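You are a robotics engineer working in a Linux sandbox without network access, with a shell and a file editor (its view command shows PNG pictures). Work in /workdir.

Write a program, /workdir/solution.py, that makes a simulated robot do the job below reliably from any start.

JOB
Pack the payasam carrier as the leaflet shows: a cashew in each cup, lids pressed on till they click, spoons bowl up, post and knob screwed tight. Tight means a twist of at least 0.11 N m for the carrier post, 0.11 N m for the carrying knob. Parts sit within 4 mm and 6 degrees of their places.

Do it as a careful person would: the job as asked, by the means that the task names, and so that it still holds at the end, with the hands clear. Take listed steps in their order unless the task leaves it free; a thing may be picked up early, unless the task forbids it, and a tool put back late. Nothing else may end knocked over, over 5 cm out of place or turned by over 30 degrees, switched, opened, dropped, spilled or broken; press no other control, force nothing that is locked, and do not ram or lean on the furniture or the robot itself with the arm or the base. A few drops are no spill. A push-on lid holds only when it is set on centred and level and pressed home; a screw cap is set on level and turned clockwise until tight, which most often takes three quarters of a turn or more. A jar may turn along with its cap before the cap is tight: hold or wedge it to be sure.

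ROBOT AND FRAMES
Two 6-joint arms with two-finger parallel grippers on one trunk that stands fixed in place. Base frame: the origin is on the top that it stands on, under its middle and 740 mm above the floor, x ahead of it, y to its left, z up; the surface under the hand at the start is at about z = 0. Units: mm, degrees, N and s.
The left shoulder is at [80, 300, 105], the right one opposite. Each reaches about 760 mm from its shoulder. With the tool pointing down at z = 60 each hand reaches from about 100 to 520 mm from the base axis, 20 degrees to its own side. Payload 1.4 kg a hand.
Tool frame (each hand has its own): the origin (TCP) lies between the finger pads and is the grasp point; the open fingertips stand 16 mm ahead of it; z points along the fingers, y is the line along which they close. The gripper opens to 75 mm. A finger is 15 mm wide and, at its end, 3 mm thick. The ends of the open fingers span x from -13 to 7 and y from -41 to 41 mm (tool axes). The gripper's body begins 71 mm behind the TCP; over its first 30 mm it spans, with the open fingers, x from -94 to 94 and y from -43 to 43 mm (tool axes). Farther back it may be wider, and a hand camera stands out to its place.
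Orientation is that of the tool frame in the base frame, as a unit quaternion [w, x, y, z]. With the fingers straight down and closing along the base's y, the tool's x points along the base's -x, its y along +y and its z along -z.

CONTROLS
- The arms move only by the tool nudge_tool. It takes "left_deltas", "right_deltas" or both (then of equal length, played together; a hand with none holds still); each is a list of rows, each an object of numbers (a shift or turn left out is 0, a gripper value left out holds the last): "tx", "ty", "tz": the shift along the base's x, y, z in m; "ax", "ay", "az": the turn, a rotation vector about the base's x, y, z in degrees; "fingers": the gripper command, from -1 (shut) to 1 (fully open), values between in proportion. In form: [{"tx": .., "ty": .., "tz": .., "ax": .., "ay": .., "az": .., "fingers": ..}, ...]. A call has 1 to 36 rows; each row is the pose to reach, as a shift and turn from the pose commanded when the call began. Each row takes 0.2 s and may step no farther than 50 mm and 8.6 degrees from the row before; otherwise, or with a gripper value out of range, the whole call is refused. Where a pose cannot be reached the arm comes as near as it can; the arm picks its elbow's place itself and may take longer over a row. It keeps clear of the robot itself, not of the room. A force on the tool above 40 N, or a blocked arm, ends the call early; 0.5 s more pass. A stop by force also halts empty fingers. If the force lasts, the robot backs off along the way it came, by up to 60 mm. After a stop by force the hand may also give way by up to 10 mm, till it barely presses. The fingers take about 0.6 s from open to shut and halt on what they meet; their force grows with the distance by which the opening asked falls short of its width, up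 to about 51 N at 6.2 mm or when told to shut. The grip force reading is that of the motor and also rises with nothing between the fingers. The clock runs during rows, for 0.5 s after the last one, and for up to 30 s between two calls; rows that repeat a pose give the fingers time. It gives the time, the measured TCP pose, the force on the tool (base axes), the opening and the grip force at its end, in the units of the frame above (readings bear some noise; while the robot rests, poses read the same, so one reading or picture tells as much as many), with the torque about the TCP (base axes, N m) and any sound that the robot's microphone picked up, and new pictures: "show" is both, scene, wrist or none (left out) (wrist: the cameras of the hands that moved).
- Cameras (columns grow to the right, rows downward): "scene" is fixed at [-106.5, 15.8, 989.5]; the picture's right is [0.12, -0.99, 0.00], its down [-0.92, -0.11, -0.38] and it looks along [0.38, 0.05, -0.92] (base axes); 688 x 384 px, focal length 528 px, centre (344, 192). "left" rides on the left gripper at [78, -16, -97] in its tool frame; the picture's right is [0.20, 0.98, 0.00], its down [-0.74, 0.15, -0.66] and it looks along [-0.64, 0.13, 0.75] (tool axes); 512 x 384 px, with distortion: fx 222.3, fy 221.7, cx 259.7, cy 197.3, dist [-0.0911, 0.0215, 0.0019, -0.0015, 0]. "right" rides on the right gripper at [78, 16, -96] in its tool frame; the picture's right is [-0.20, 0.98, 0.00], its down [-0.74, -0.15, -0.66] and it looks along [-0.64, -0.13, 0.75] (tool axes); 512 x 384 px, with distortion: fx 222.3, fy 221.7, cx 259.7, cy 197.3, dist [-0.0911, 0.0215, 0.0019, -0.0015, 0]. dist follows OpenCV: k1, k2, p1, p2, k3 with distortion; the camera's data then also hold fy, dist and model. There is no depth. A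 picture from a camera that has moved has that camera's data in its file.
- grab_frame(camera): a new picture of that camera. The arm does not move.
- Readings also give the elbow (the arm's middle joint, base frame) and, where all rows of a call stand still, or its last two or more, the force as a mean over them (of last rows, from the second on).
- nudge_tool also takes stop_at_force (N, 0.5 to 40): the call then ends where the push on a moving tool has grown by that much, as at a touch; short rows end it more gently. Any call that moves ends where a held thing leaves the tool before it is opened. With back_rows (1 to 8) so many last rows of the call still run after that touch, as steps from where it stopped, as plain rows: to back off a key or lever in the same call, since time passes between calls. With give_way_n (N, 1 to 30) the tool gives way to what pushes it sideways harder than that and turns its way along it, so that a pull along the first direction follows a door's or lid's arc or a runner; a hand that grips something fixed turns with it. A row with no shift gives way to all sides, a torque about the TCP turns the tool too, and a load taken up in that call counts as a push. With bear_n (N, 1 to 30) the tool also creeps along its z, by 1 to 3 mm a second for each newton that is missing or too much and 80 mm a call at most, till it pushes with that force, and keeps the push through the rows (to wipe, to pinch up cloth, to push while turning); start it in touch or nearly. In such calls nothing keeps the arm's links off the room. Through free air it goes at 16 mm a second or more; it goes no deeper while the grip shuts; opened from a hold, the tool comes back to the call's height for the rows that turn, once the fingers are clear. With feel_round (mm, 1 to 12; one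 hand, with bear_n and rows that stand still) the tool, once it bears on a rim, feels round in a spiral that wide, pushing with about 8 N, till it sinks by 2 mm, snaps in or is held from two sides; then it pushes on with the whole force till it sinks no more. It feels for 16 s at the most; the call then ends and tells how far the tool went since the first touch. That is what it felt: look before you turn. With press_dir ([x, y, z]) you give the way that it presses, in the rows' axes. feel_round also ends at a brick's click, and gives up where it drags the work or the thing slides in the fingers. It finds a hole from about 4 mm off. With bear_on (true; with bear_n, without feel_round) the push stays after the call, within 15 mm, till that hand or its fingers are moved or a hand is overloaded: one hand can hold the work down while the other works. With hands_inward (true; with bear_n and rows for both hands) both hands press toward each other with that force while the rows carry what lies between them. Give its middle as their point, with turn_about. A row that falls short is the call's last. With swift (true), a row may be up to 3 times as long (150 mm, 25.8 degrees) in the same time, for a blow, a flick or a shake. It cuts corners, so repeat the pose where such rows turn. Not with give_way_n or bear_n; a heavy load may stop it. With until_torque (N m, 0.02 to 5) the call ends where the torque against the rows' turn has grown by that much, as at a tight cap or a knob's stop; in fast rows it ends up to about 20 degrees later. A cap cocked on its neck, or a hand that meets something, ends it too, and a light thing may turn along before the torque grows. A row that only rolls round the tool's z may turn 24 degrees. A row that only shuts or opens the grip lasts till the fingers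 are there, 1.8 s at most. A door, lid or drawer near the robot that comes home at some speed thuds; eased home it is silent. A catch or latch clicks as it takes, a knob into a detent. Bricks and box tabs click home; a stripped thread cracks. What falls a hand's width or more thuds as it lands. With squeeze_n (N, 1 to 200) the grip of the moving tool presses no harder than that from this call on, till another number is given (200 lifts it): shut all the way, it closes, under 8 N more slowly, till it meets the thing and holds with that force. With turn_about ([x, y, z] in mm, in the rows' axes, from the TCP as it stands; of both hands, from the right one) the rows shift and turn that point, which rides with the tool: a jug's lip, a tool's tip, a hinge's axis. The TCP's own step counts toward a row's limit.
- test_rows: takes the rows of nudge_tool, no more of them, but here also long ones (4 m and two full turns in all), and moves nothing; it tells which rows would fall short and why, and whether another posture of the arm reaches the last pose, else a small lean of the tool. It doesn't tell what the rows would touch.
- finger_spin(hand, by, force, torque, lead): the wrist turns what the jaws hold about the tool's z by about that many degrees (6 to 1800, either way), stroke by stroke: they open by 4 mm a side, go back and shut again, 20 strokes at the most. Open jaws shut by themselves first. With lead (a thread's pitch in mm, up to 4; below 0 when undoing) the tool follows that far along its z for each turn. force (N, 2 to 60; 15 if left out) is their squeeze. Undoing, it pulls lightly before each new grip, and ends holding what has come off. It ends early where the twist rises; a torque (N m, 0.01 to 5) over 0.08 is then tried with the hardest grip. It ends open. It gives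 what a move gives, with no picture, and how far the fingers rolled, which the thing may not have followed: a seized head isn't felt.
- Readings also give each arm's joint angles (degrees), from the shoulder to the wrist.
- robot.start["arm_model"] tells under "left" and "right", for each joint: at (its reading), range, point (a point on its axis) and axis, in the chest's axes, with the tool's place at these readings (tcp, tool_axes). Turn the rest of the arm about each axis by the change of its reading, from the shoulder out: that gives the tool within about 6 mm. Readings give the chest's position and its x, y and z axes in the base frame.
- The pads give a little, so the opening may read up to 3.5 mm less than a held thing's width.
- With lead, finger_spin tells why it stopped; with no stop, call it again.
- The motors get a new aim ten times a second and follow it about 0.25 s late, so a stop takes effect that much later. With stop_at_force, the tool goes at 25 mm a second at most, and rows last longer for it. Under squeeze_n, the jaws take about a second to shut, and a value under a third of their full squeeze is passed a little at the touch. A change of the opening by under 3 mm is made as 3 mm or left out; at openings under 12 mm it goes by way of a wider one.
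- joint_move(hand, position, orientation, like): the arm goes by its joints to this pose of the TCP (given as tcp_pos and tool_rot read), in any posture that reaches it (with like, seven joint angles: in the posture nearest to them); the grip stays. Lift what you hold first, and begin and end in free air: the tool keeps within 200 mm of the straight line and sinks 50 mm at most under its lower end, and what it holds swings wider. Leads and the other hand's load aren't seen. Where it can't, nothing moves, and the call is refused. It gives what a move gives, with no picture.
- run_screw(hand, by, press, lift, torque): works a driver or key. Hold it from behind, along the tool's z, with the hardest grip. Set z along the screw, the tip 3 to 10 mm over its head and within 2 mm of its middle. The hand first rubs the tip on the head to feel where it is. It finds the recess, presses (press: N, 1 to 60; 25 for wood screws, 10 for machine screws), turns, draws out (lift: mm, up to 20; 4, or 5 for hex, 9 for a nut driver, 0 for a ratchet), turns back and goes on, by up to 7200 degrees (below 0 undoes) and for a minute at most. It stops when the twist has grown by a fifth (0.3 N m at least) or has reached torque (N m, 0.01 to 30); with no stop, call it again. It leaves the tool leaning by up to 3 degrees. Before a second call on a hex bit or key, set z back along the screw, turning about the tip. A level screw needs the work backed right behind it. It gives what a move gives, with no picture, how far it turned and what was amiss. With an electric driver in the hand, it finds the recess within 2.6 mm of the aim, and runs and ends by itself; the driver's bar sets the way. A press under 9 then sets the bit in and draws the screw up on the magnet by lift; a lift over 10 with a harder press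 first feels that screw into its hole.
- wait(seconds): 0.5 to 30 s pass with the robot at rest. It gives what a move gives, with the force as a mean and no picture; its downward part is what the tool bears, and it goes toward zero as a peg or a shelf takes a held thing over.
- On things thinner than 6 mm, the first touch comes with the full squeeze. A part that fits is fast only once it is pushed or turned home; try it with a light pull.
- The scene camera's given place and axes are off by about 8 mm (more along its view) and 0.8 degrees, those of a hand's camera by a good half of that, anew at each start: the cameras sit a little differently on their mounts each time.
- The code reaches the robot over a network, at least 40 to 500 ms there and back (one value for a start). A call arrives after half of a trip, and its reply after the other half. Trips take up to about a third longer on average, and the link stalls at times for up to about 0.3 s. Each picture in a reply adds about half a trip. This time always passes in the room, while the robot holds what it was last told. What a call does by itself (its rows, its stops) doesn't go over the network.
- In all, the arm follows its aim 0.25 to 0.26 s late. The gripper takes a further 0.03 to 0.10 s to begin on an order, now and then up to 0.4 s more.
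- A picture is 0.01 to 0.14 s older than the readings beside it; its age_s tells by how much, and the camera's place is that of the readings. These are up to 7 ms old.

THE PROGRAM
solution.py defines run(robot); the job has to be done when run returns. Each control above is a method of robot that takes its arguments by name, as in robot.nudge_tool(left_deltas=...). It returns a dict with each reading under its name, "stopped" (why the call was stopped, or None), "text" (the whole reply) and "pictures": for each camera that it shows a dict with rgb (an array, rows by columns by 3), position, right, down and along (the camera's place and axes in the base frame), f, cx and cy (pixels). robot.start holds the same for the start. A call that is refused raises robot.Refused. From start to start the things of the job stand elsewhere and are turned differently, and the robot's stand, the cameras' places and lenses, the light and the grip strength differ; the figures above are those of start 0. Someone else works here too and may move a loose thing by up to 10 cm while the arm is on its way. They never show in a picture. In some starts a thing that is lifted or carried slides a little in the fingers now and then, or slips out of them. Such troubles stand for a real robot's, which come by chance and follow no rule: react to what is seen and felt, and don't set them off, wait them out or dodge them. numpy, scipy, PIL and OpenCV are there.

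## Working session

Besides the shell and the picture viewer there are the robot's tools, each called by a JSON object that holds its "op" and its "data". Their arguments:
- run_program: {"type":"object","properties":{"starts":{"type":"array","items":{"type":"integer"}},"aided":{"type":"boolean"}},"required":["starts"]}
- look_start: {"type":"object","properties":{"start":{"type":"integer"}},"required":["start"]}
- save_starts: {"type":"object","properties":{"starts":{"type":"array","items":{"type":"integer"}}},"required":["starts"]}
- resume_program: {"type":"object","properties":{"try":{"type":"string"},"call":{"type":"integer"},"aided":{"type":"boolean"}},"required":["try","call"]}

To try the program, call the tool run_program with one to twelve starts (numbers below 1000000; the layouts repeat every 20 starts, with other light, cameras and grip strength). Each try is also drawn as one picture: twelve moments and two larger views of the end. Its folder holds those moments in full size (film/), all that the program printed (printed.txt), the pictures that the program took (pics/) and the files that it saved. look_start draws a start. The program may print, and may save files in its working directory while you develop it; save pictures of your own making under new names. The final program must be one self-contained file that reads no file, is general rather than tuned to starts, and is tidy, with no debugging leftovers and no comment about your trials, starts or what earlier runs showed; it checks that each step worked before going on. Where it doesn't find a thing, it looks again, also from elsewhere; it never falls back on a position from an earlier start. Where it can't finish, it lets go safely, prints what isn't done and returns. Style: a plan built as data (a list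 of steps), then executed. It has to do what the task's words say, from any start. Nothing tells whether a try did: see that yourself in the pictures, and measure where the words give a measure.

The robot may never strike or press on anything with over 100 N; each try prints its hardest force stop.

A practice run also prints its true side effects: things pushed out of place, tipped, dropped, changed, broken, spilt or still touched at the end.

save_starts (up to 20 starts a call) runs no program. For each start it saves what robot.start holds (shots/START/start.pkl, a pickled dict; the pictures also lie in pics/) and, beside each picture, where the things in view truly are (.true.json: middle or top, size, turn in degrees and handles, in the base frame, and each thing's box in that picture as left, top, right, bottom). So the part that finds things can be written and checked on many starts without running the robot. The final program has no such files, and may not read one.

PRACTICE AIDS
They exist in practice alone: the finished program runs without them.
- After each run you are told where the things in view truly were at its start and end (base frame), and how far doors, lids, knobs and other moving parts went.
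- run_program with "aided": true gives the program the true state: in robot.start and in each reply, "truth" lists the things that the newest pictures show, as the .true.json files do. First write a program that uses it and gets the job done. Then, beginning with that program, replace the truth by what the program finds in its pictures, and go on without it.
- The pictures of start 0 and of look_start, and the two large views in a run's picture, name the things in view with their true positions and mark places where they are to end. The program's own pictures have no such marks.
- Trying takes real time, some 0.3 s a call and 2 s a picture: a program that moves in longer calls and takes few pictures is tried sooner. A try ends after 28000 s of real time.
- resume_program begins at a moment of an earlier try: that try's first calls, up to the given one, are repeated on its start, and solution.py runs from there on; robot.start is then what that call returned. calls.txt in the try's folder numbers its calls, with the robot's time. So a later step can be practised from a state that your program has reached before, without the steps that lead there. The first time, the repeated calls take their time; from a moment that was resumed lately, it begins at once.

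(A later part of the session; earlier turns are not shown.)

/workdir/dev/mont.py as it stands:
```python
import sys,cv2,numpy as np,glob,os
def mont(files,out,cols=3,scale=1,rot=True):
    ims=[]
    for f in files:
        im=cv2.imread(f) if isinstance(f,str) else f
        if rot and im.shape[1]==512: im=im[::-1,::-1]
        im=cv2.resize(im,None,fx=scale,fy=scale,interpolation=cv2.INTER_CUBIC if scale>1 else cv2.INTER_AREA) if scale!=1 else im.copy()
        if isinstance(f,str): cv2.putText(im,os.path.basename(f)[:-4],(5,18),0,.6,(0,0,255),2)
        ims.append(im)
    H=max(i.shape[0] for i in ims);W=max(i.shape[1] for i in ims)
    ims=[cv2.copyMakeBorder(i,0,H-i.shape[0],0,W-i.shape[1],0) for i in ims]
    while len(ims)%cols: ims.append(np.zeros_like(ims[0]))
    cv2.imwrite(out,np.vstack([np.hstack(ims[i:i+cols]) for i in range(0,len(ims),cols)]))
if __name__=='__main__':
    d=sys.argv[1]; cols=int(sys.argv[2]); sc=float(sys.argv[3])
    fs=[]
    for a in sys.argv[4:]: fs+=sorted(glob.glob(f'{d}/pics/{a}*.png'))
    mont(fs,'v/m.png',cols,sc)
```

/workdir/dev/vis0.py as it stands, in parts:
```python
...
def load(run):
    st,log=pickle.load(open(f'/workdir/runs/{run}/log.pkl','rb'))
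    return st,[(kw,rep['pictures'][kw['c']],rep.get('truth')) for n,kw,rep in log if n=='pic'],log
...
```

```bash
cd /workdir && cat src/b_see.py; cat src/z_dev.py; cat dev/x9.py; cat build.sh
```

```text
# -------------------------------------------------------------- estimation

class Belief:
    """The joint covariance of everything that is estimated; each node keeps its own mean."""

    def __init__(self):
        self.cov, self.nodes = np.zeros((0, 0)), []

    def enrol(self, node, cov):
        node.slot = slice(len(self.cov), len(self.cov) + len(cov))
        self.cov = np.pad(self.cov, (0, len(cov)))
        self.nodes.append(node)
        self.loosen(node, cov)

    def loosen(self, node, cov):
        self.cov[node.slot, node.slot] += cov

    def reset(self, node, cov):
        self.cov[node.slot] = self.cov[:, node.slot] = 0
        self.loosen(node, cov)

    def update(self, rows, weight, pull):
        """Takes in evidence, in information form, on these combinations of the state."""
        cross = self.cov @ rows.T
        gain = cross @ inv(np.eye(len(rows)) + weight @ rows @ cross)
        self.cov -= gain @ weight @ cross.T
        self.cov = (self.cov + self.cov.T) / 2
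        change = gain @ pull
        for node in self.nodes:
            node.correct(change[node.slot])


class Body:
    """A rigid thing that rests in the room or rides on a parent (the carrier or a hand)."""

    def __init__(self, belief, kind, local, cov, parent=None):
        self.belief, self.kind, self.local, self.parent = belief, kind, local, parent
        self.misses = 0
        belief.enrol(self, cov)

    def base(self):
        return self.parent.pose() if self.parent else np.eye(4)

    def pose(self):
        return self.base() @ self.local

    def place(self):
        return self.pose()[:3, 3]

    def middle(self):
        return apply(self.pose(), self.kind.shape.middle)

    def correct(self, twist):
        self.local = twisted(self.local, twist)

    def sway(self, point):
        """How its own twist, given in the parent's axes, moves it about a point of the room."""
        return lever(point - self.place()) @ np.kron(np.eye(2), self.base()[:3, :3])

    def motion(self, point):
        rows = self.parent.motion(point) if self.parent else np.zeros((6, len(self.belief.cov)))
        rows[:, self.slot] += self.sway(point)
        return rows

    def attach(self, parent, pose, cov):
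        self.parent, self.misses = parent, 0
        self.local = inv(self.base()) @ pose
        self.belief.reset(self, cov)


class Shot:
    """One picture of a hand camera, prepared for fitting outlines."""

    def __init__(self, picture, camera):
        self.lens = picture['f'], picture['fy'], picture['cx'], picture['cy'], picture['dist']
        self.camera = camera
        rgb = picture['rgb'].astype(np.float32) + 8
        self.image = cv2.GaussianBlur(20 * np.sqrt(rgb), (0, 0), 0.6)
        gx, gy = (cv2.Sobel(self.image, -1, *order) / 8 for order in ((1, 0), (0, 1)))
        xx, xy, yy = (gx * gx).sum(2), (gx * gy).sum(2), (gy * gy).sum(2)
        c, s = (v[:, None, None].astype(np.float32) for v in arc(0, 157.5, 8))
        slope = np.sqrt(np.maximum(xx * c * c + 2 * xy * c * s + yy * s * s, 0))
        slope = np.minimum(slope / 18, 1)
        self.ridges = {0: slope - np.roll(slope, 4, 0)}
        red, green, blue = np.log(cv2.GaussianBlur(rgb, (0, 0), 0.8)).transpose(2, 0, 1)
        bright = np.maximum(red, green)
        self.tint = np.dstack([red - green, green - blue, bright - np.median(bright[:280])])
        self.arm, self.fits, self.unexplained = None, {}, None
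        self.free = np.pad(np.ones(np.subtract(red.shape, 8), np.uint8), 4)

    def shows(self, body):
        fit = self.fits.get(body)
        return bool(fit and fit.support > body.kind.clear and fit.share > 0.2)

    def ridge(self, blur):
        """For eight directions, how clearly an edge runs across each pixel."""
        if blur not in self.ridges:
            self.ridges[blur] = np.array([cv2.GaussianBlur(m, (0, 0), blur) for m in self.ridges[0]])
        return self.ridges[blur]

    def project(self, points):
        fx, fy, cx, cy, (k1, k2, p1, p2, _) = self.lens
        local = (points - self.camera[:3, 3]) @ self.camera[:3, :3]
        x, y = (local[..., i] / np.maximum(local[..., 2], 1) for i in (0, 1))
        r2 = np.minimum(x * x + y * y, 4)
        scale = 1 + k1 * r2 + k2 * r2 * r2
        return np.stack([fx * (x * scale + 2 * p1 * x * y + p2 * (r2 + 2 * x * x)) + cx,
                         fy * (y * scale + 2 * p2 * x * y + p1 * (r2 + 2 * y * y)) + cy], -1)

    def index(self, pixels):
        rows, columns = self.free.shape
        return (np.clip(pixels[..., 1] + 0.5, 0, rows - 1).astype(int),
                np.clip(pixels[..., 0] + 0.5, 0, columns - 1).astype(int))

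    def blot(self, mask, points, margin):
        """Clears the mask where the convex hull of these points shows."""
        hull = cv2.convexHull(np.clip(self.project(points), -2000, 2000).astype(np.int32))
        cv2.fillPoly(mask, [hull], 0)
        cv2.polylines(mask, [hull], True, 0, 2 * margin + 1)

    def across(self, points, tangents):
        """The pixels of outline points, the picture's normals there, and their direction bins."""
        pixels = self.project(points)
        normals = unit(self.project(points + 0.1 * tangents) - pixels)[:, ::-1] * [-1, 1]
        return pixels, normals, np.round(bearing(normals) / 22.5).astype(int) % 8

    def flow(self, points, about):
        """How the points' pixels move under a twist."""
        moves = np.concatenate([np.tile(np.eye(3), (len(points), 1, 1)),
                                np.cross(np.eye(3), (points - about)[:, None]) * RAD], 1)
        pixels = self.project(points)[:, None]
        return (self.project(points[:, None] + 0.05 * moves) - pixels).transpose(0, 2, 1) / 0.05

    def edges(self, pixels, normals, reach=5):
        """Offsets along the normals, and the strength of the edge that peaks at each."""
        offsets = np.arange(-reach - 1, reach + 1.1, 0.5)
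        line = pixels[:, None] + offsets[:, None] * normals[:, None]
        beside = normals[:, None, ::-1] * [-1, 1]
        strip = sum(cv2.remap(self.image, (line + k * beside).astype(np.float32), None, cv2.INTER_CUBIC,
                              borderMode=cv2.BORDER_REPLICATE) for k in (-1, 0, 1)) / 3
        slope = norm(strip[:, 2:] - strip[:, :-2], axis=2)
        a, b, c = slope[:, :-2], slope[:, 1:-1], slope[:, 2:]
        shift = np.clip(0.25 * (a - c) / np.minimum(a - 2 * b + c, -1e-6), -0.5, 0.5)
        return offsets[2:-2] + shift, np.where((b > a) & (b >= c) & (b > 4), b, 0)

    def align(self, pixels, bins, flow, cov, seed):
        """The twist within this covariance that lays an outline best on the picture's edges."""
        values, vectors = np.linalg.eigh(cov)
        root = vectors * np.sqrt(np.maximum(values, 1e-9))
        pick = slice(None, None, len(pixels) // 150 + 1)
        pixels, bins, flow = pixels[pick], bins[pick], flow[pick] @ root
        doubt = np.sqrt(np.square(flow).sum((1, 2)).mean())
        if doubt < 0.8:
            return np.zeros(6)
        random = np.random.default_rng(seed)
        tries = random.normal(size=(int(np.clip(500 * doubt, 600, 5000)), 6)) * 1.4
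        for blur in (3, 2, 2, 2, 1, 1, 1) if doubt > 6 else (2, 1, 1, 1) if doubt > 3 else (1, 1):
            moved = pixels + (tries @ flow.reshape(-1, 6).T).reshape(len(tries), -1, 2)
            score = self.ridge(blur)[(bins, *self.index(moved))].mean(1) - 0.002 * np.square(tries).sum(1)
            best = tries[np.argsort(-score)[:20]]
            scatter = random.normal(size=(400, 20)) @ (best - best.mean(0)) / 4.5
            tries = np.vstack([best, best[random.integers(10, size=400)] + 0.7 * scatter])
        return root @ best[0]


@dataclass
class Match:
    """An outline fitted to a picture: the twist found, what it tells, and how well it fits."""
    twist: np.ndarray
    weight: np.ndarray
    pull: np.ndarray
    support: float
    share: float
    length: int

    def soften(self, cov):
        """Allows for an error of the model, which no number of edge points averages out."""
        gain = inv(np.eye(6) + self.weight @ cov)
        self.weight, self.pull = gain @ self.weight, gain @ self.pull
        return self


def guesses(doubt):
    """Twists to start a search from, several if a thing may have turned far, and the doubt round each."""
    axis = 3 + doubt.diagonal()[3:].argmax()
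    sigma = np.sqrt(doubt[axis, axis])
    if sigma < 20:
        return np.zeros((1, 6)), doubt
    way, count = doubt[axis] / sigma, int(sigma / 8)
    return np.outer(np.arange(-count, count + 1) * 20 / sigma, way), doubt - np.outer(way, way) * (1 - 64 / sigma ** 2)


def outline(shot, shape, pose, screens=(), pitch=2.5):
    """The outline of a shape that a shot can show, and what share of the whole that is."""
    eye = shot.camera[:3, 3]
    near = apply(inv(pose), eye)
    points, tangents, normals = shape.outline(near, pitch * norm(near - shape.middle) / shot.lens[0])
    keep = ~shape.hides(points + 0.3 * normals, near)
    whole = keep.sum()
    points, tangents, normals = apply(pose, points), tangents @ pose[:3, :3].T, normals @ pose[:3, :3].T
    keep &= shot.free[shot.index(shot.project(points))] > 0
    for screen, where in screens:
        into = inv(where)
        keep[keep] = ~screen.hides(apply(into, points[keep] + 0.4 * normals[keep]), apply(into, eye))
    return points[keep], tangents[keep], keep.sum() / max(whole, 1)


def match(shot, shape, pose, cov, screens=(), seed=0):
    """Fits a shape, whose twist about its middle has this covariance; None if it is out of sight."""
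    about, twist = apply(pose, shape.middle), np.zeros(6)
    for coarse in (True, False):
        points, tangents, share = outline(shot, shape, twisted(pose, twist, about), screens)
        if len(points) < 12:
            return None
        pixels, normals, bins = shot.across(points, tangents)
        flow = shot.flow(points, about + twist[:3])
        if coarse:
            twist = shot.align(pixels, bins, flow, cov, seed)
    start, rows, each = twist, np.einsum('ki,kij->kj', normals, flow), np.arange(len(points))
    offsets, strength = shot.edges(pixels, normals)
    for scale in (1.5, 1.2, 1.0, 0.9, 0.9):
        gaps = offsets - (rows @ (twist - start))[:, None]
        best = (np.sqrt(strength) * np.exp(-0.5 * (gaps / scale) ** 2)).argmax(1)
        gap, clear = gaps[each, best], np.minimum(strength[each, best] / 15, 1)
        trust = clear / (1 + (gap / (0.55 * scale)) ** 2) ** 1.5 / 0.5 ** 2
        weight, pull = rows.T @ (rows * trust[:, None]), rows.T @ (trust * (gap + rows @ twist))
        twist = cov @ solve(np.eye(6) + weight @ cov, pull)
    found = shot.index(pixels + flow @ (twist - start))
    support = np.mean(np.maximum(shot.ridge(0)[(bins, *found)], 0) * (abs(gap) < 1))
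    return Match(twist, weight, pull, support, share, len(points)).soften(spread(0.15, 0.15, 0.25, 0.2, 0.2, 0.2))


import pickle as _pk, time as _tm, traceback as _tb, io as _io
class _Rec:
    def __init__(s, robot):
        s._r, s.log, s.start, s.Refused, s.base = robot, [], robot.start, robot.Refused, 0
    def __getattr__(s, name):
        if name.startswith('_'): raise AttributeError(name)
        f = getattr(s._r, name)
        def call(**kw):
            rep = f(**kw); keep = dict(rep)
            if rep.get('pictures'):
                keep['pictures'] = {c: {**p, 'rgb': None} for c, p in rep['pictures'].items()}
            s.log.append((name, kw, keep))
            odd = [l for l in rep['text'].split('\n') if l and not l.startswith(('left_', 'right_', 'left joints', 'right joints', 'time', 'chest', 'pic', 'truth'))]
            key = ' '.join(odd)[:60]; same = key == getattr(s, '_key', None) and 'reach' in key; s._key = key
            if name not in ('grab_frame', 'test_rows') and (rep['stopped'] or odd) and not same: say('  !', ' | '.join(odd)[:300], [k for k in rep if 'sound' in k or 'heard' in k])
            return rep
        return call
_KINDS = {k.name: k for k in list(globals().values()) if isinstance(k, Kind)}
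_CLS = {k: v for k, v in globals().items() if isinstance(v, type) and v.__module__ == __name__}
def say(*a):
    with open('trace.txt', 'a') as f: print(REC.base + len(REC.log), *a, file=f)
def _dump(obj, name):
    class P(_pk.Pickler):
        def persistent_id(s, o):
            if isinstance(o, Kind): return 'K' + o.name
            if isinstance(o, _Rec): return 'R'
            if isinstance(o, Step): return 'S%d' % PLAN.index(o)
            if isinstance(o, type) and _CLS.get(o.__name__) is o: return 'C' + o.__name__
    with open(name, 'wb') as f: P(f).dump(obj)
def _load(name):
    class U(_pk.Unpickler):
        def persistent_load(s, p): return REC if p == 'R' else PLAN[int(p[1:])] if p[0] == 'S' else (_KINDS if p[0] == 'K' else _CLS)[p[1:]]
    return U(open(name, 'rb')).load()
def ckpt(job, name=''):
    n = REC.base + len(REC.log); _dump(job, f'ck_{n}.pkl'); say('CKPT', name)
def resume(run, n):
    REC.base = n; job = _load(f'/workdir/runs/{run}/ck_{n}.pkl')
    for k, v in dict(done=list(job.packed), tried=[], undo=None).items(): job.__dict__.setdefault(k, v)
    return job
def truth(name, near):
    for n, kw, r in REC.log[::-1]:
        if n == 'grab_frame' and r.get('truth'):
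            c = [t for t in r['truth'] if name in t['name']]
            if c:
                t = min(c, key=lambda t: norm(np.array(t['centre']) - near)); return t['centre'], t['tilt'], t['yaw']
            return
_NAMES = dict(cup='payasam cup', lid='cup lid', post='carrier post', knob='knob', washer='washer', plate='keeper', spoon='spoon', cashew='cashew')
_CAR = [None]
def _err(room, b):
    c = truth('carrier base', 0); _CAR[0] = c = c or _CAR[0]
    t = truth(_NAMES[b.kind.name], b.middle())
    if not (t and c and room.carrier): return ''
    e = b.middle() - room.carrier.middle() - (np.array(t[0]) - c[0])
    return f'ERR{e.round(0)} {t[1]}/{lean(b.pose()):.0f}' if norm(e) < 40 else ''
def _true(job, step):
    b = job.packed.get(step); c = truth('carrier base', 0) or _CAR[0]
    t = b and truth(_NAMES[b.kind.name], b.middle())
    if t and c:
        at = np.array(step.at, float) + (step.on.at if step.on else 0)
        d = np.array(t[0]) - apply(frame(np.array(c[0]) * [1, 1, 0], spin(wrapped(c[2], 90))), at)
        say('TRUE', b.kind.name, d[:2].round(1), t[0][2], 'tilt', t[1], 'yaw', round(wrapped(t[2] - c[2], 90)))
def finish(job):
    for step in PLAN:
        if step not in job.done and not job.attempt(step): break
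    job.leave(); print('done', len(job.done))
_attempt = Job.attempt
def _attempt2(self, step):
    if not self.done and not self.packed: ckpt(self, 'survey')
    say('STEP', PLAN.index(step), step.text); r = _attempt(self, step); _true(self, step); ckpt(self, f'after {PLAN.index(step)} {r}'); return r
Job.attempt = _attempt2
def _draw(room, shot, s=1.5):
    im = cv2.resize(np.clip((shot.image / 20) ** 2 - 8, 0, 255).astype(np.uint8)[:, :, ::-1], None, fx=s, fy=s, interpolation=cv2.INTER_CUBIC); tx = []
    for b, f in shot.fits.items():
        P = outline(shot, b.kind.shape, b.pose(), room.screens(shot, b), 4)[0]
        if not len(P) or not f: continue
        U = shot.project(P)
        for u, v in U: cv2.circle(im, (int((u + .5) * s * 16 - 8), int((v + .5) * s * 16 - 8)), 7, (0, 255, 0) if f.support > b.kind.clear else (0, 0, 255), -1, cv2.LINE_AA, 4)
    im = im[::-1, ::-1].copy(); n = REC.base + len(REC.log)
    cv2.putText(im, str(n), (5, 20), 0, .7, (0, 0, 255), 2); cv2.imwrite(f'o_{n:04d}.jpg', im, [1, 88])
_look = Room.look
def _look2(self, arm, doubts=None):
    before = {b: b.local.copy() for b in self.bodies}; p0 = arm.place()
    shot = _look(self, arm, doubts); _draw(self, shot)
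    say('  look', arm.name[0], (arm.place() - p0).round(1), *[f'{b.kind.name}:{f.support:.2f}/{f.share:.1f}' + (f'>{between(before[b], b.local).round(1)}' if norm(between(before[b], b.local)) > 1 else '') for b, f in shot.fits.items() if f and (b in (doubts or {}) or b is arm.held or b is self.carrier or f.support < b.kind.clear and f.share > .5 or norm(between(before[b], b.local)) > 3)], *[_err(self, a.held) for a in self.arms if a.held])
    return shot
Room.look = _look2
_settle = Arm.settle
def _settle2(self, goal, tolerance, point=(0, 0, 0), *a, **k):
    n = len(REC.log); e0 = apply(self.pose(), point) - apply(goal, point); r = _settle(self, goal, tolerance, point, *a, **k)
    say('  settle', len(REC.log) - n, e0.round(1), '->', (apply(self.pose(), point) - apply(goal, point)).round(1), between(goal, self.pose())[3:].round(1)); return r
Arm.settle = _settle2
_run = run
def run(robot):
    np.set_printoptions(suppress=True, linewidth=200)
    rec, t0, c0 = _Rec(robot), _tm.time(), _tm.process_time()
    globals()['REC'] = rec
    try: globals().get('experiment', _run)(rec)
    except Exception: say(_tb.format_exc()); print(_tb.format_exc()[-600:])
    _pk.dump((dict(robot.start), rec.log), open('log.pkl', 'wb'))
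    print('real', round(_tm.time() - t0), 'cpu', round(_tm.process_time() - c0))
_CANDS = [('029_start16', 436, 9), ('027_start17', 395, 9), ('027_start9', 663, 16), ('027_start0', 723, 16)]
def experiment(robot):
    def gap(c):
        j = resume(*c[:2]); return sum(norm(a.reading[:3, 3] - robot.start[a.name + '_tcp_pos']) for a in j.arms)
    c = min(_CANDS, key=gap); print(c, gap(c))
    job = resume(*c[:2]); globals()["ATTEMPTS"] = 5
    for step in PLAN[:c[2]]:
        if step not in job.done and not job.attempt(step): break
    job.leave(); print('done', len(job.done))
#!/bin/bash
cd /workdir; cat src/[a-e]_*.py > dev/prog.py
if [ "$1" = final ]; then cp dev/prog.py solution.py; else cat dev/prog.py src/z_dev.py $1 > solution.py; fi
python3 -m py_compile solution.py
```

```bash
cd /workdir && cat dev/tr.sh dev/sum.sh dev/jl.py dev/ov.py; grep -n "CKPT\|TROUBLE\|STEP" runs/035_start23/trace.txt | tail -40; W=230 dev/tr.sh 035_start23 745 900
```

```text
#!/bin/bash
# tr.sh run from to [pattern to drop]
awk -v a=$2 -v b=$3 '$1+0>=a && $1+0<=b' /workdir/runs/$1/trace.txt | sed 's/  */ /g; s/\[ /[/g; s/ \]/]/g; s/np.float64//g' | grep -v -E "${4:-XXXX}" | cut -c1-${W:-170}
#!/bin/bash
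# summary of full runs
for d in /workdir/runs/$1_start*; do echo "== ${d##*_} last: $(grep CKPT $d/trace.txt | tail -1)"; grep -E 'STEP|TRUE|TROUBLE|LOST|CARRIER|relay|other arm|Trace|Error|  !' $d/trace.txt | grep -v "snap\|click\|so far\|torque grew" | sed 's/  */ /g; s/\[ /[/g' | awk '/STEP/{printf " |%s",$3; next} /TRUE/{x=$4;y=$5;gsub(/[][]/,"",x);gsub(/[][]/,"",y); r=sqrt(x*x+y*y); if($3!="cashew" && (r>2.9||$(NF-2)>2||($3=="spoon"&&($NF>3||$NF<-3)))) printf " T%.1f/t%s/y%s",r,$(NF-2),$NF; next} /relay/{printf " relay"; next} /other arm/{printf " GUARD"; next} /  ?!/{printf " {%s %s}",$1,substr($0,index($0,"!")+2,48); next} {printf " <%s>",$0}' | fold -w 400; echo; done
import sys,pickle,numpy as np
np.set_printoptions(suppress=True,linewidth=200,precision=1,floatmode='fixed',sign=' ')
run,a,b=sys.argv[1],int(sys.argv[2]),int(sys.argv[3]); base=int(sys.argv[4]) if len(sys.argv)>4 else 0
st,log=pickle.load(open(f'/workdir/runs/{run}/log.pkl','rb')); last={h:st for h in('left','right')}
for i,(n,k,r) in enumerate(log,1+base):
    for h in last:
        if h+'_deltas' in k:
            if a<=i<=b:
                row=k[h+'_deltas'][-1]; p=last[h]
                print(i,len(k[h+'_deltas']),'cmd',np.array([row['tx'],row['ty'],row['tz']])*1000,'got',np.subtract(r[h+'_tcp_pos'],p[h+'_tcp_pos']),'dJ',np.subtract(r[h+'_joint angles'],p[h+'_joint angles'])[[0,1,3,4,5,6]],'F',np.array(r[h+'_ft_force']))
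            last[h]=r
import sys; sys.path.insert(0,'/workdir/dev')
from mont import *
# usage: ov.py run cols scale [crop x0 y0 x1 y1 as 'c=..'] calls...
run,cols,sc=sys.argv[1],int(sys.argv[2]),float(sys.argv[3]); crop=None; ims=[]
for a in sys.argv[4:]:
    if a.startswith('c='): crop=list(map(int,a[2:].split(','))); continue
    if a.startswith('r='): run=a[2:]; continue
    lo,hi=(a.split('-')*2)[:2]
    for f in sorted(glob.glob(f'/workdir/runs/{run}/o_*.jpg')):
        n=int(f[-8:-4])
        if int(lo)<=n<=int(hi):
            im=cv2.imread(f)
            if crop: im=im[crop[1]:crop[3],crop[0]:crop[2]].copy(); cv2.putText(im,str(n),(3,14),0,.5,(0,0,255),1)
            ims.append(im)
mont(ims,'/workdir/v/m.png',cols,sc,False)
46:69 STEP 0 post screwed on the stud
123:222 CKPT after 0 True
124:222 STEP 1 cup 1 in its ring
153:263 CKPT after 1 True
154:263 STEP 2 cup 2 in its ring
179:294 CKPT after 2 True
180:294 STEP 3 cup 3 in its ring
208:325 CKPT after 3 True
209:325 STEP 4 cup 4 in its ring
238:362 CKPT after 4 True
239:362 STEP 5 cashew in cup 1
260:386 CKPT after 5 True
261:386 STEP 6 cashew in cup 2
284:416 CKPT after 6 True
285:416 STEP 7 cashew in cup 3
306:441 CKPT after 7 True
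307:441 STEP 8 cashew in cup 4
330:471 CKPT after 8 True
331:471 STEP 9 lid pressed on cup 1
364:524 CKPT after 9 True
365:524 STEP 10 lid pressed on cup 2
399:574 CKPT after 10 True
400:574 STEP 11 lid pressed on cup 3
437:625 CKPT after 11 True
438:625 STEP 12 lid pressed on cup 4
472:674 CKPT after 12 True
473:674 STEP 13 keeper plate on the post
513:735 CKPT after 13 True
514:735 STEP 14 washer on the post
545:771 TROUBLE the washer has shifted in the fingers
579:823 TROUBLE the washer has shifted in the fingers
587:844 TROUBLE something is in the right hand's way
619:892 TROUBLE the washer has shifted in the fingers
621:900 TROUBLE something is in the left hand's way
623:912 TROUBLE something is in the left hand's way
625:924 TROUBLE something is in the left hand's way
627:936 TROUBLE something is in the left hand's way
629:948 TROUBLE something is in the left hand's way
631:960 TROUBLE something is in the left hand's way
632:960 CKPT after 14 False
748 look r [-0.1 0. -0.] washer:0.59/0.5>[0.1 0.1 -0.1 -0.1 3.3 0.1] ERR[-0. 1. -2.] 0/3
748 width 20.2
750 look r [-0.5 -0. -0.1] carrier:0.43/0.1 washer:0.48/0.5 ERR[0. -0. -2.] 3/0
751 ! left hand out of reach, approached as far as the arm can: row 18 (row 18: the arm would meet the robot's body; short by 20.0 mm and 0.0 degrees) []
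751 helper [150] 137
752 look r [0.2 -0.3 -0.1] carrier:0.35/0.1 washer:0.50/0.5 ERR[0. 0. -2.] 4/1
753 look l [-0.1 -0.5 -0.5] carrier:0.36/0.5 washer:0.06/0.3 ERR[0. 0. -2.] 4/1
755 settle 1 [0.5 -0.4 3.4] -> [-0.7 -0.2 0.1] [0.1 -0. 0.]
756 look r [-0.6 0.1 -0.4] carrier:0.47/0.1 washer:0.44/0.5 ERR[1. -0. -2.] 4/0
757 look l [0.1 -0.1 -0.2] carrier:0.38/0.5 ERR[1. -0. -2.] 4/0
761 settle 4 [-1.4 -0.2 0.8] -> [0.6 0.3 0.2] [0.4 0.1 0.]
762 first [1.3 -1.2 15.7] 0.7 [1.2 4.2 5.]
763 look r [0.4 -0.2 0.3] carrier:0.46/0.1 washer:0.47/0.5>[1.5 -0. -2.2 -0.3 15.8 0.8] stand:0.27/1.0 ERR[-0. -0. -1.] 11/15
764 look l [0.1 -0.1 -0.1] carrier:0.37/0.5 ERR[-0. -0. -1.] 11/15
764 seen [-0.2 0.2 17.3] 15.2
766 settle 1 [1. -0.1 4.7] -> [0.7 -0. 0.1] [0.1 -0.2 -0.1]
767 look r [-0.6 0.1 -0.4] carrier:0.50/0.0 spoon:0.18/0.7 washer:0.44/0.5 ERR[-1. 0. -2.] 4/0
768 look l [0.1 -0.1 0.1] carrier:0.37/0.5 ERR[-1. 0. -2.] 4/0
768 settle 0 [0.4 0.1 0.7] -> [0.4 0.1 0.7] [0.1 -0.2 -0.1]
769 first [0.6 0.1 16.3] 0.3 [-0.6 1.9 3.8]
770 look r [0.5 -0.5 0.4] carrier:0.53/0.0 washer:0.31/0.5>[1. -0.1 -2.1 -0.2 9.1 1.4] ERR[-2. -0. -2.] 8/9
771 look l [0.1 -0. -0.] carrier:0.35/0.5 ERR[-2. -0. -2.] 8/9
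771 seen [-0.9 0.9 17.7] 8.8
771 TROUBLE the washer has shifted in the fingers
778 look r [-0. 0.2 -0.] stand:0.30/1.0 washer:0.60/0.3>[-0.2 0. -3.3 -0.3 -8.1 -1.7] ERR[-5. 0. 2.] 8/1
779 settle 0 [0.1 0.1 1.9] -> [0.1 0.1 1.9] [0.2 0. 0.]
784 look r [-1.1 0. 0.1] washer:0.41/1.0>[1.5 0.1 -1.4 1.9 1.7 -0.]
784 ROUTE washer [303. -296. 6.] [263. 22. 79.] 5.8 right 30.0 -31 330.0 [-0. 0. 0.] direct
786 look r [-1.9 0. -0.1] stand:0.29/1.0>[-1. -0. 0. -0. -0. -0.] washer:0.44/1.0>[1.6 -0.2 -1.1 0. -0.6 0.]
787 settle 0 [0.1 0.1 0.6] -> [0.1 0.1 0.6] [-0. 0.1 0.2]
788 look r [-0.3 0. -0.1] washer:0.42/1.0
791 settle 2 [-0.4 -0.4 3.1] -> [-0.1 0.7 -0.8] [0.1 0.1 -0.2]
792 look r [0.1 -0.1 -0.1]
792 settle 0 [-0.1 0.6 -0.7] -> [-0.1 0.6 -0.7] [0.1 0.3 -0.2]
796 look r [-0.5 -0.1 -0.3] washer:0.45/0.5 ERR[-2. 0. -2.] 0/3
796 width 20.2
798 look r [-0.6 -0.4 -0.] carrier:0.42/0.1 washer:0.57/0.5>[0.2 0. 0. 0. 1.2 -0.1] ERR[0. -1. -1.] 2/2
799 helper [102] 122
800 look r [0.3 -0.2 0.] carrier:0.39/0.1 washer:0.54/0.5 ERR[-0. 0. -2.] 2/2
801 look l [0.1 -0.5 -0.2] carrier:0.40/0.5 plate:0.28/0.9 washer:0.15/0.3 ERR[-0. 0. -2.] 2/2
803 settle 1 [-0.5 -1.1 4.1] -> [-0.8 0.9 0.6] [0.4 -0.2 0.1]
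804 look r [-0.3 0.1 -0.4] carrier:0.43/0.1 washer:0.51/0.5 ERR[0. 0. -1.] 5/1
805 look l [0.1 -0. -0.1] carrier:0.44/0.5 plate:0.30/0.9 washer:0.30/0.3 ERR[-1. -0. -1.] 5/1
809 settle 4 [-1.7 0.8 1.5] -> [-0.2 -0.8 -1.] [-0.3 0.2 -0.1]
810 first [-1.2 0.7 13.] 0.6 [0.5 0.5 2.5]
811 look r [0.1 -0.1 0.3] carrier:0.43/0.2 washer:0.50/0.4>[-1.5 0. -5.2 -0.3 17.1 0.8] ERR[-1. -1. 4.] 4/18
812 look l [0.1 -0. -0.] carrier:0.40/0.5 plate:0.27/0.9 ERR[-1. 0. 7.] 4/18
812 seen [-2.5 1.3 18.5] 17.6
814 settle 1 [-0.8 -1.2 2.5] -> [0.4 -0.6 1.4] [-0. -0.1 -0.2]
815 look r [0.1 -0.4 0.1] carrier:0.45/0.1 lid:0.29/0.6 washer:0.49/0.4>[3. -0. 4.6 -0.6 30.8 3.5] ERR[1. 0. -4.] 16/31
816 look l [-0. 0. -0.1] carrier:0.41/0.5 plate:0.26/0.9 washer:0.12/0.9 ERR[1. 0. -4.] 16/31
819 settle 3 [1.9 -0.3 -2.8] -> [0.1 0.5 -0.2] [0.1 -0.4 -0.1]
820 first [2. 0.6 17.6] 28.7 [-0.8 0.3 4.8]
821 stirred [1.2 0.9 16.] 29.0 [1.8 3.4 0.7]
822 look r [0.8 -0.6 -0.1] carrier:0.45/0.1 washer:0.46/0.3>[-1.1 -0.2 0.7 0.3 -14.3 -2.2] ERR[2. 1. -2.] 13/15
823 look l [-0. 0. -0.1] carrier:0.43/0.5 plate:0.27/0.9 washer:0.19/0.3 ERR[2. 1. -2.] 13/15
823 seen [2.1 -0.9 16.3] 14.6
823 TROUBLE the washer has shifted in the fingers
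830 look r [-0.3 -0.5 -0.4] washer:0.41/0.4>[1. -0.1 -1.2 0.9 -6.1 -2.3] ERR[-2. 1. -2.] 13/9
832 settle 1 [0.7 0.2 4.9] -> [-0.1 -0.1 -0.8] [-0.2 -0.2 -0.1]
837 look r [-0.3 0.4 -0.] washer:0.44/1.0>[0.8 -1.2 -2. -0.6 0.8 0.]
837 ROUTE washer [305. -297. 4.] [262. 22. 79.] 7.6 right 25.0 39 0.0 [-0. 0. 0.] direct
839 look r [0.5 0.6 0.1] carrier:0.36/0.4 stand:0.23/0.8 stand:0.25/0.8 washer:0.40/1.0>[-0.6 0.6 0.4 0.5 -0.2 -0.1]
840 settle 0 [0.4 -0.8 1.2] -> [0.4 -0.8 1.2] [0.1 0.2 -0.2]
841 look r [-0.2 0.1 -0.] carrier:0.37/0.4 stand:0.15/0.6 washer:0.39/1.0
844 TROUBLE something is in the right hand's way
847 ROUTE washer [305. -297. 4.] [263. 22. 79.] 7.3 left 45.0 -61 270.0 [-0. 0. 0.] direct
850 look l [0.4 0.5 1.1] washer:0.54/1.0
857 settle 6 [0.3 1.6 -3.6] -> [-0.4 -1.2 -1.4] [-0. 0.3 0.2]
858 look l [0.9 0.6 0.7] knob:0.16/0.6 washer:0.50/1.0
859 settle 0 [0.1 -0.9 0.7] -> [0.1 -0.9 0.7] [-0.1 0.3 0.1]
860 look l [0.4 0.3 -0.1]
860 settle 0 [0.4 -0.6 0.5] -> [0.4 -0.6 0.5] [0.1 0.4 0.2]
864 look l [0.3 0.4 -0.2] knob:0.23/0.7 washer:0.40/0.5 ERR[-1. 1. -2.] 1/0
864 width 20.7
866 look l [-0.4 0.4 -0.8] carrier:0.57/0.1 washer:0.39/0.5>[0.1 0. -0.1 0. 1.1 -0.] ERR[0. 0. -2.] 1/1
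867 helper [51] 116
868 look l [-0. -0.1 0.2] carrier:0.47/0.1 washer:0.39/0.5>[0.3 0. -0.3 0.1 1.7 -0.3] ERR[0. 1. -2.] 1/3
869 look r [0.5 0.4 -0.1] carrier:0.42/0.5 washer:0.31/0.3>[-0.8 0.1 0.8 -0.1 -0.5 0.2] ERR[1. 0. -2.] 1/2
871 settle 1 [0.9 -0.1 3.] -> [0.4 -0.7 0.2] [-0.2 0. 0.]
872 look l [0.2 0.5 0.2] carrier:0.51/0.1 washer:0.46/0.5 stand:0.14/0.7 ERR[1. 1. -2.] 3/1
873 look r [0. -0. -0.1] carrier:0.38/0.5 washer:0.35/0.3 ERR[1. 1. -2.] 3/0
875 settle 2 [0.8 -0.2 1.4] -> [-0.2 0.1 -0.7] [0.1 -0. -0.]
876 first [-3.6 -2.7 18.8] 1.5 [1.4 0.6 4.6]
877 stirred [-4.1 -4.3 18.4] 1.7 [2.5 -4. 4.2]
878 look l [0.1 0.2 -0.1] carrier:0.44/0.1 washer:0.53/0.3>[1.4 0.3 -2.8 -1.5 15. 2.7] stand:0.25/0.6 ERR[-1. 2. -2.] 18/14
879 look r [0. 0.1 -0.] carrier:0.42/0.5 washer:0.32/0.3>[-0.9 0. 1.3 -0. 0.1 0.3] ERR[0. 1. -2.] 18/14
879 seen [-3.6 -2.9 18.8] 13.8
883 settle 3 [1.2 -1. 4.2] -> [-0.1 -1.2 0.1] [-0.2 0. -0.2]
884 look l [-0.3 0. -0.1] carrier:0.46/0.1 spoon:0.20/0.6 washer:0.55/0.4 ERR[0. 1. -2.] 4/0
885 look r [-0. 0. -0.] carrier:0.40/0.5 washer:0.34/0.3 ERR[1. 1. -2.] 4/0
888 settle 3 [-0.4 -1.1 1.1] -> [-0.3 -0.1 -0.9] [0.3 0.3 -0.]
889 first [-0.7 -2.5 17.2] 0.7 [-1.3 1.7 6.2]
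890 stirred [0.5 -0.6 10.1] 0.2 [4.9 -4.7 -0.1]
891 look l [0.3 0.2 0.] carrier:0.39/0.2 washer:0.42/0.4>[-0.5 0. -2. -0.3 6.3 -1.2] ERR[0. 1. -2.] 12/6
892 look r [0. -0. -0.] carrier:0.39/0.5 washer:0.28/0.3 ERR[0. 1. -2.] 12/6
892 seen [0.9 0.8 11.5] 6.2
892 TROUBLE the washer has shifted in the fingers
897 look l [0.8 0. 1.9] washer:0.37/0.4 ERR[-3. 2. -2.] 10/6
900 TROUBLE something is in the left hand's way
```

```bash
cd /workdir && ls runs | tr '\n' ' ' | cut -c1-3000; echo; grep -h -A14 "ROUTE washer" runs/0[0-2]*/trace.txt | grep -E "width|closed" | awk '{print $2,$3,$4,$5,$6,$7}' | sort | uniq -c | sort -k1 -n -r | head -20; grep -n "WASHER = " -A3 src_bak*/a_geo.py | grep squeeze; grep -l "squeeze" dev/*.py | head -30
```

```text
002_start1 003_start0 004_start12 004_start3 005_start0 006_start0 007_start0 007_start2 007_start5 007_start9 008_start0 008_start12 008_start9 009_start0 009_start12 009_start9 010_start0 011_start0 012_start0 013_start0 013_start12 014_start0 014_start12 015_start12 016_start0 017_start12 018_start12 019_start12 020_start12 021_start12 022_start3 022_start4 022_start5 022_start9 023_start19 023_start2 023_start3 023_start5 023_start8 023_start9 024_start2 024_start3 024_start5 024_start8 025_start2 025_start5 025_start8 026_start18 026_start5 026_start8 027_start0 027_start1 027_start16 027_start17 027_start19 027_start2 027_start5 027_start9 028_start16 029_start16 030_start16 031_start16 032_start16 033_start17 034_start9 035_start20 035_start21 035_start23 035_start24 035_start25 035_start39 

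      1 width 20.5    
      1 width 20.2    
      1 width 20.0    
      1 width 16.9    
      1 TROUBLE the fingers closed to 0.7
src_bak1/a_geo.py-252-    patch=patch(8.5, 7, 7), tint=CREAM, width=22, squeeze=40)
src_bak2/a_geo.py-256-    patch=patch(8.5, 7, 7), tint=CREAM, width=22, give=7, squeeze=7)
src_bak3/a_geo.py-257-    patch=patch(8.5, 7, 7), tint=CREAM, width=22, give=7, squeeze=7)
src_bak4/a_geo.py-271-    patch=patch(8.5, 7, 7), tint=CREAM, width=22, give=7, squeeze=7)
dev/prog.py
dev/prog027.py
dev/prog035.py
dev/x2.py
```

```bash
cd /workdir && for r in runs/035_start*; do echo == $r; awk '/STEP/{if(s!="")printf "%s:%d ",s,n; s=$3; n=0} /  first/{n++} END{printf "%s:%d\n",s,n}' $r/trace.txt; done; for r in runs/02[5-9]_start* runs/03[0-4]_start*; do [ -f $r/trace.txt ] && { echo -n "${r##*/} "; awk '/STEP/{if(s!="")printf "%s:%d ",s,n; s=$3; n=0} /  first/{n++} END{printf "%s:%d\n",s,n}' $r/trace.txt; }; done
```

```text
== runs/035_start20
0:1 1:1 2:1 3:1 4:1 5:1 6:1 7:1 8:1 9:1 10:1 11:2 12:3 13:1 14:0
== runs/035_start21
0:1 1:1 2:1 3:1 4:1 5:1 6:1 7:1 8:1 9:1 10:3 11:1 12:1 13:1 14:6 15:1 16:1 17:1 18:2 19:1
== runs/035_start23
0:1 1:1 2:1 3:1 4:1 5:1 6:1 7:1 8:1 9:1 10:1 11:1 12:1 13:2 14:6
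== runs/035_start24
0:1 1:1 2:1 3:1 4:1 5:1 6:1 7:1 8:1 9:1 10:1 11:1 12:1 13:1 14:1 15:1 16:1 17:1 18:1 19:1
== runs/035_start25
0:2 1:1 2:1 3:1 4:1 5:1 6:1 7:1 8:1 9:1 10:1 11:1 12:0
== runs/035_start39
0:1 1:1 2:1 3:1 4:1 5:1 6:1 7:1 8:1 9:3
025_start2 16:1 17:1 18:1 19:1
025_start5 16:1 17:1 18:10 19:2
025_start8 16:1 17:3 18:1 19:2
026_start18 16:3 17:1 18:2 19:1
026_start5 16:1 17:1 18:1 19:1
026_start8 16:2 17:2 18:1 19:1
027_start0 0:1 1:1 2:1 3:1 4:1 5:1 6:1 7:1 8:1 9:1 10:1 11:1 12:1 13:1 14:1 15:1 16:2 17:1 18:1 19:0
027_start1 :0
027_start16 0:1 1:1 2:1 3:1 4:1 5:1 6:1 7:1 8:0
027_start17 0:1 1:1 2:1 3:1 4:1 5:1 6:0
027_start19 :0
027_start2 0:2 1:1 2:1 3:1 4:1 5:1 6:1 7:1 8:1 9:1 10:1 11:1 12:2 13:1 14:1 15:1 16:1 17:1 18:1 19:1
027_start5 :0
027_start9 0:1 1:1 2:1 3:1 4:1 5:1 6:1 7:1 8:1 9:1 10:1 11:1 12:1 13:1 14:8
029_start16 7:1 8:0
030_start16 8:0
031_start16 8:0
032_start16 8:1
033_start17 6:1 7:1 8:1
034_start9 14:1 15:1
```

```bash
cd /workdir && for f in $(grep -l "ROUTE washer" runs/0[0-2]*/trace.txt runs/03[0-4]*/trace.txt); do echo == $f; grep -A45 "ROUTE washer" $f | grep -E "ROUTE|width|first|stirred|seen|second|TROUBLE|TRUE|placed" | sed 's/  */ /g' | head -24; done; python3 - <<'E'
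import json,glob
f=sorted(glob.glob('/workdir/shots/0/**/*.true.json',recursive=True))[0]
d=json.load(open(f)); 
for t in (d if isinstance(d,list) else d.get('things',d)):
    if any(k in t['name'] for k in('washer','lid','keeper','post')): print(t)
E
```

```text
== runs/019_start12/trace.txt
742 ROUTE washer [ 349. -298. 4.] [315. 20. 79.] 1.8 right 20.0 0.0 340.0 direct
757 width 16.9
772 first [ 0.8 -0.7 19.6] 0.8 [2. 4.1 5.7]
773 stirred [-0.2 -0.5 18.7] 0.7 [2.5 3.4 3.7]
775 seen [-0.2 -0.4 18.8] 0.8
781 first [ 0.7 -0.6 19.1] 0.3 [3.6 5.7 5.5]
782 stirred [ 0.1 -1.2 13.1] 0.3 [3.1 3.7 1.1]
784 seen [ 0.3 -1.3 12.7] 2.9
787 second [ 0.6 -0.2 1.8] 0.8 [-2.2 -2.6 1.2]
791 placed [ 0.6 -0.9 -0.6] 0.7
791 ROUTE knob [ 357. -356. 4.] [315. 20. 93.] 0.0 right 10.0 350.0 350.0 direct
804 width 34.6
== runs/027_start0/trace.txt
723 ROUTE washer [ 367. -261. 4.] [314. 71. 79.] 3.6 right 20.0 50.0 0.0 direct
749 TROUBLE the fingers closed to 0.7 mm on the washer
754 ROUTE washer [ 367. -261. 4.] [314. 71. 79.] 4.2 right 20.0 50.0 0.0 direct
768 width 20.5
785 first [ 0.6 0.3 10.3] 0.4 [5.7 7.2 2.3]
787 seen [-0.4 0.2 9.5] 1.5
790 second [ 0.3 -0.1 0.5] 2.3 [3.8 6.7 5.1]
794 placed [ 0.9 -0.1 -0.2] 3.9 0.5
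794 TRUE washer [0. 0.] 84.0 tilt 0 yaw 22
794 ROUTE knob [ 357. -305. 4.] [314. 71. 94.] 0.4 right 20.0 0.0 0.0 direct
806 width 34.6
== runs/027_start2/trace.txt
752 ROUTE washer [ 364. -255. 4.] [333. 75. 79.] 2.4 right 25.0 0.0 0.0 direct
765 width 20.0
783 first [ 0.4 -0.1 13.9] 0.1 [0.4 0.5 2. ]
785 seen [-0.1 -0.1 13.7] 0.4
788 second [ 0.2 -0.4 0.5] 2.4 [3. 5.7 2.8]
792 placed [ 0.4 -0.4 0.4] 3.0 0.36
792 TRUE washer [0. 0.] 84.0 tilt 0 yaw 23
792 ROUTE knob [ 348. -309. 5.] [333. 75. 94.] 0.4 right 20.0 0.0 0.0 direct
808 width 35.1
== runs/027_start9/trace.txt
663 ROUTE washer [ 343. -498. 4.] [ 309. -178. 79.] 1.7 right 10.0 300.0 280.0 direct
675 width 20.2
685 first [-0.4 0.4 15.9] 0.6 [-1.4 0.2 3.8]
687 seen [-0.1 -0.6 16. ] 7.8
690 second [-0.8 2.6 15.7] 1.5 [-4.2 -0.1 5.6]
693 second [-0.7 2. 15. ] 1.6 [ 2. 0.3 10.9]
706 first [ 1.3 -2.6 15.1] 1.1 [-2.3 -0.1 3.5]
708 seen [ 1.3 -2.4 15.7] 1.1
711 second [ 0.9 -2.5 14.1] 1.9 [ 1. 0.5 16.5]
714 second [ 0.9 -2.6 14.1] 2.3 [-0.7 0.6 18. ]
720 first [ 0.4 -1.9 13.2] 0.2 [ 2.1 -0.8 4.4]
== runs/034_start9/trace.txt
663 ROUTE washer [ 343. -498. 4.] [ 309. -178. 79.] 1.9 right 10.0 -70 280.0 [-0. 0. 0.] direct
675 width 19.9
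685 first [ 0.1 -0.4 13.2] 0.2 [-1.7 0.1 1. ]
687 seen [-0. -0.5 13.3] 1.0
690 second [ 0.3 -1.2 0.1] 1.7 [3.4 2.7 3.3]
694 placed [-0.2 -1.8 -0.4] 0.5 0.34
694 TRUE washer [0. 0.] 84.0 tilt 0 yaw -17
694 ROUTE knob [ 349. -556. 4.] [ 309. -178. 94.] 0.0 right 10.0 -40 300.0 [-0. 0. 0.] direct
710 width 35.0
{'name': 'keeper plate', 'centre': [265.0, -283.0, 10.0], 'size': [94.0, 94.0, 12.0], 'yaw': 90.0, 'tilt': 0, 'foot_top_z': [4.0, 16.0]}
{'name': 'thick washer', 'centre': [368.0, -262.0, 8.0], 'size': [22.0, 22.0, 8.0], 'yaw': -164.0, 'tilt': 0, 'foot_top_z': [4.0, 12.0]}
{'name': 'cup lid', 'centre': [253.0, -95.0, 10.0], 'size': [59.0, 59.0, 12.0], 'yaw': 90.0, 'tilt': 0, 'foot_top_z': [4.0, 17.0]}
{'name': 'cup lid', 'centre': [253.0, -180.0, 10.0], 'size': [59.0, 59.0, 12.0], 'yaw': 90.0, 'tilt': 0, 'foot_top_z': [4.0, 17.0]}
```

```bash
cd /workdir && python3 dev/ov.py 019_start12 4 1.0 c=200,60,560,330 750-790; ls runs/019_start12 | head -30; ls runs/019_start12/pics | tail -20 | tr '\n' ' '; cat runs/019_start12/printed.txt | tail
```

```text
calls.txt
ck_549.pkl
ck_606.pkl
ck_657.pkl
ck_710.pkl
ck_742.pkl
ck_791.pkl
ck_983.pkl
film
film.png
log.pkl
o_0498.jpg
o_0501.jpg
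o_0506.jpg
o_0512.jpg
o_0514.jpg
o_0516.jpg
o_0517.jpg
o_0520.jpg
o_0521.jpg
o_0526.jpg
o_0527.jpg
o_0529.jpg
o_0530.jpg
o_0534.jpg
o_0537.jpg
o_0549.jpg
o_0552.jpg
o_0556.jpg
o_0562.jpg
949_left.json 949_left.png 956_left.json 956_left.png 958_left.json 958_left.png 968_left.json 968_left.png 970_left.json 970_left.png 977_left.json 977_left.png 979_left.json 979_left.png 986_left.json 986_left.png 988_left.json 988_left.png 998_left.json 998_left.png     self.packed[step] = self.move(step.kind, seat)
                        ~~~~~~~~~^^^^^^^^^^^^^^^^^
  File "solution.py", line 1364, in move
    self.insert(grasp, stop)
    ~~~~~~~~~~~^^^^^^^^^^^^^
  File "solution.py", line 1341, in insert
    raise Trouble(f'the {body.kind.name} does not go in')
<run_path>.Trouble: the spoon does not go in

real 1391 cpu 44
```

View /workdir/v/m.png

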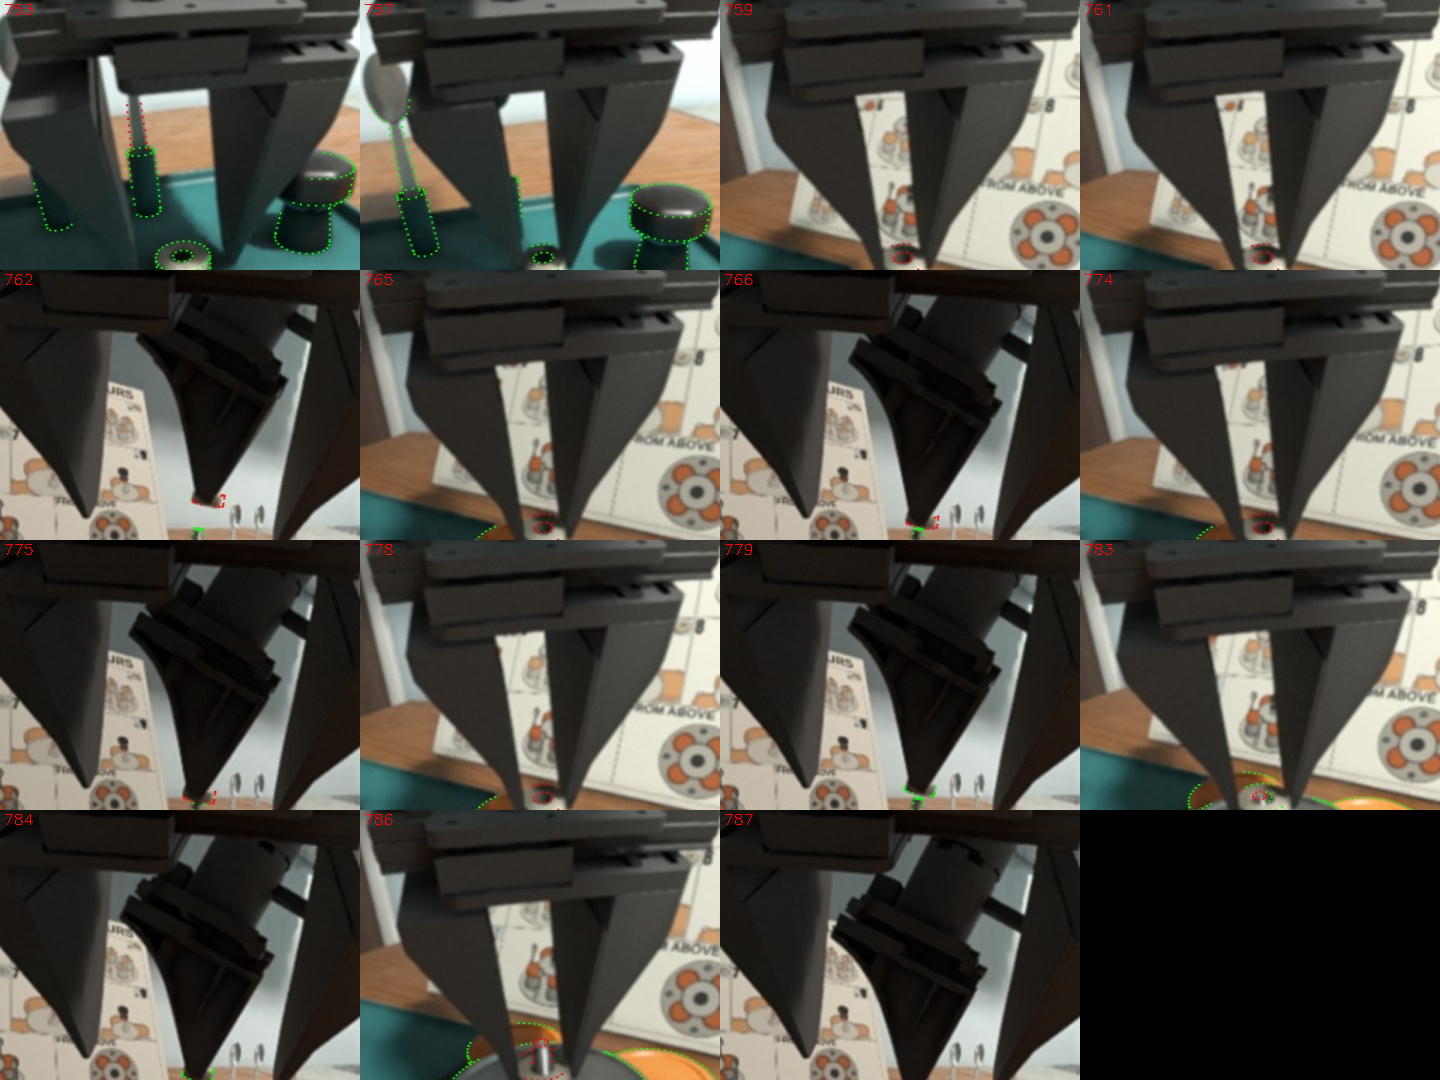

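```bash
cd /workdir && python3 dev/ov.py 019_start12 4 2.4 c=310,260,460,390 753 757 761 786 r=035_start23 748 752 763 770 811 815 822 891
```

```text
(no output)
```

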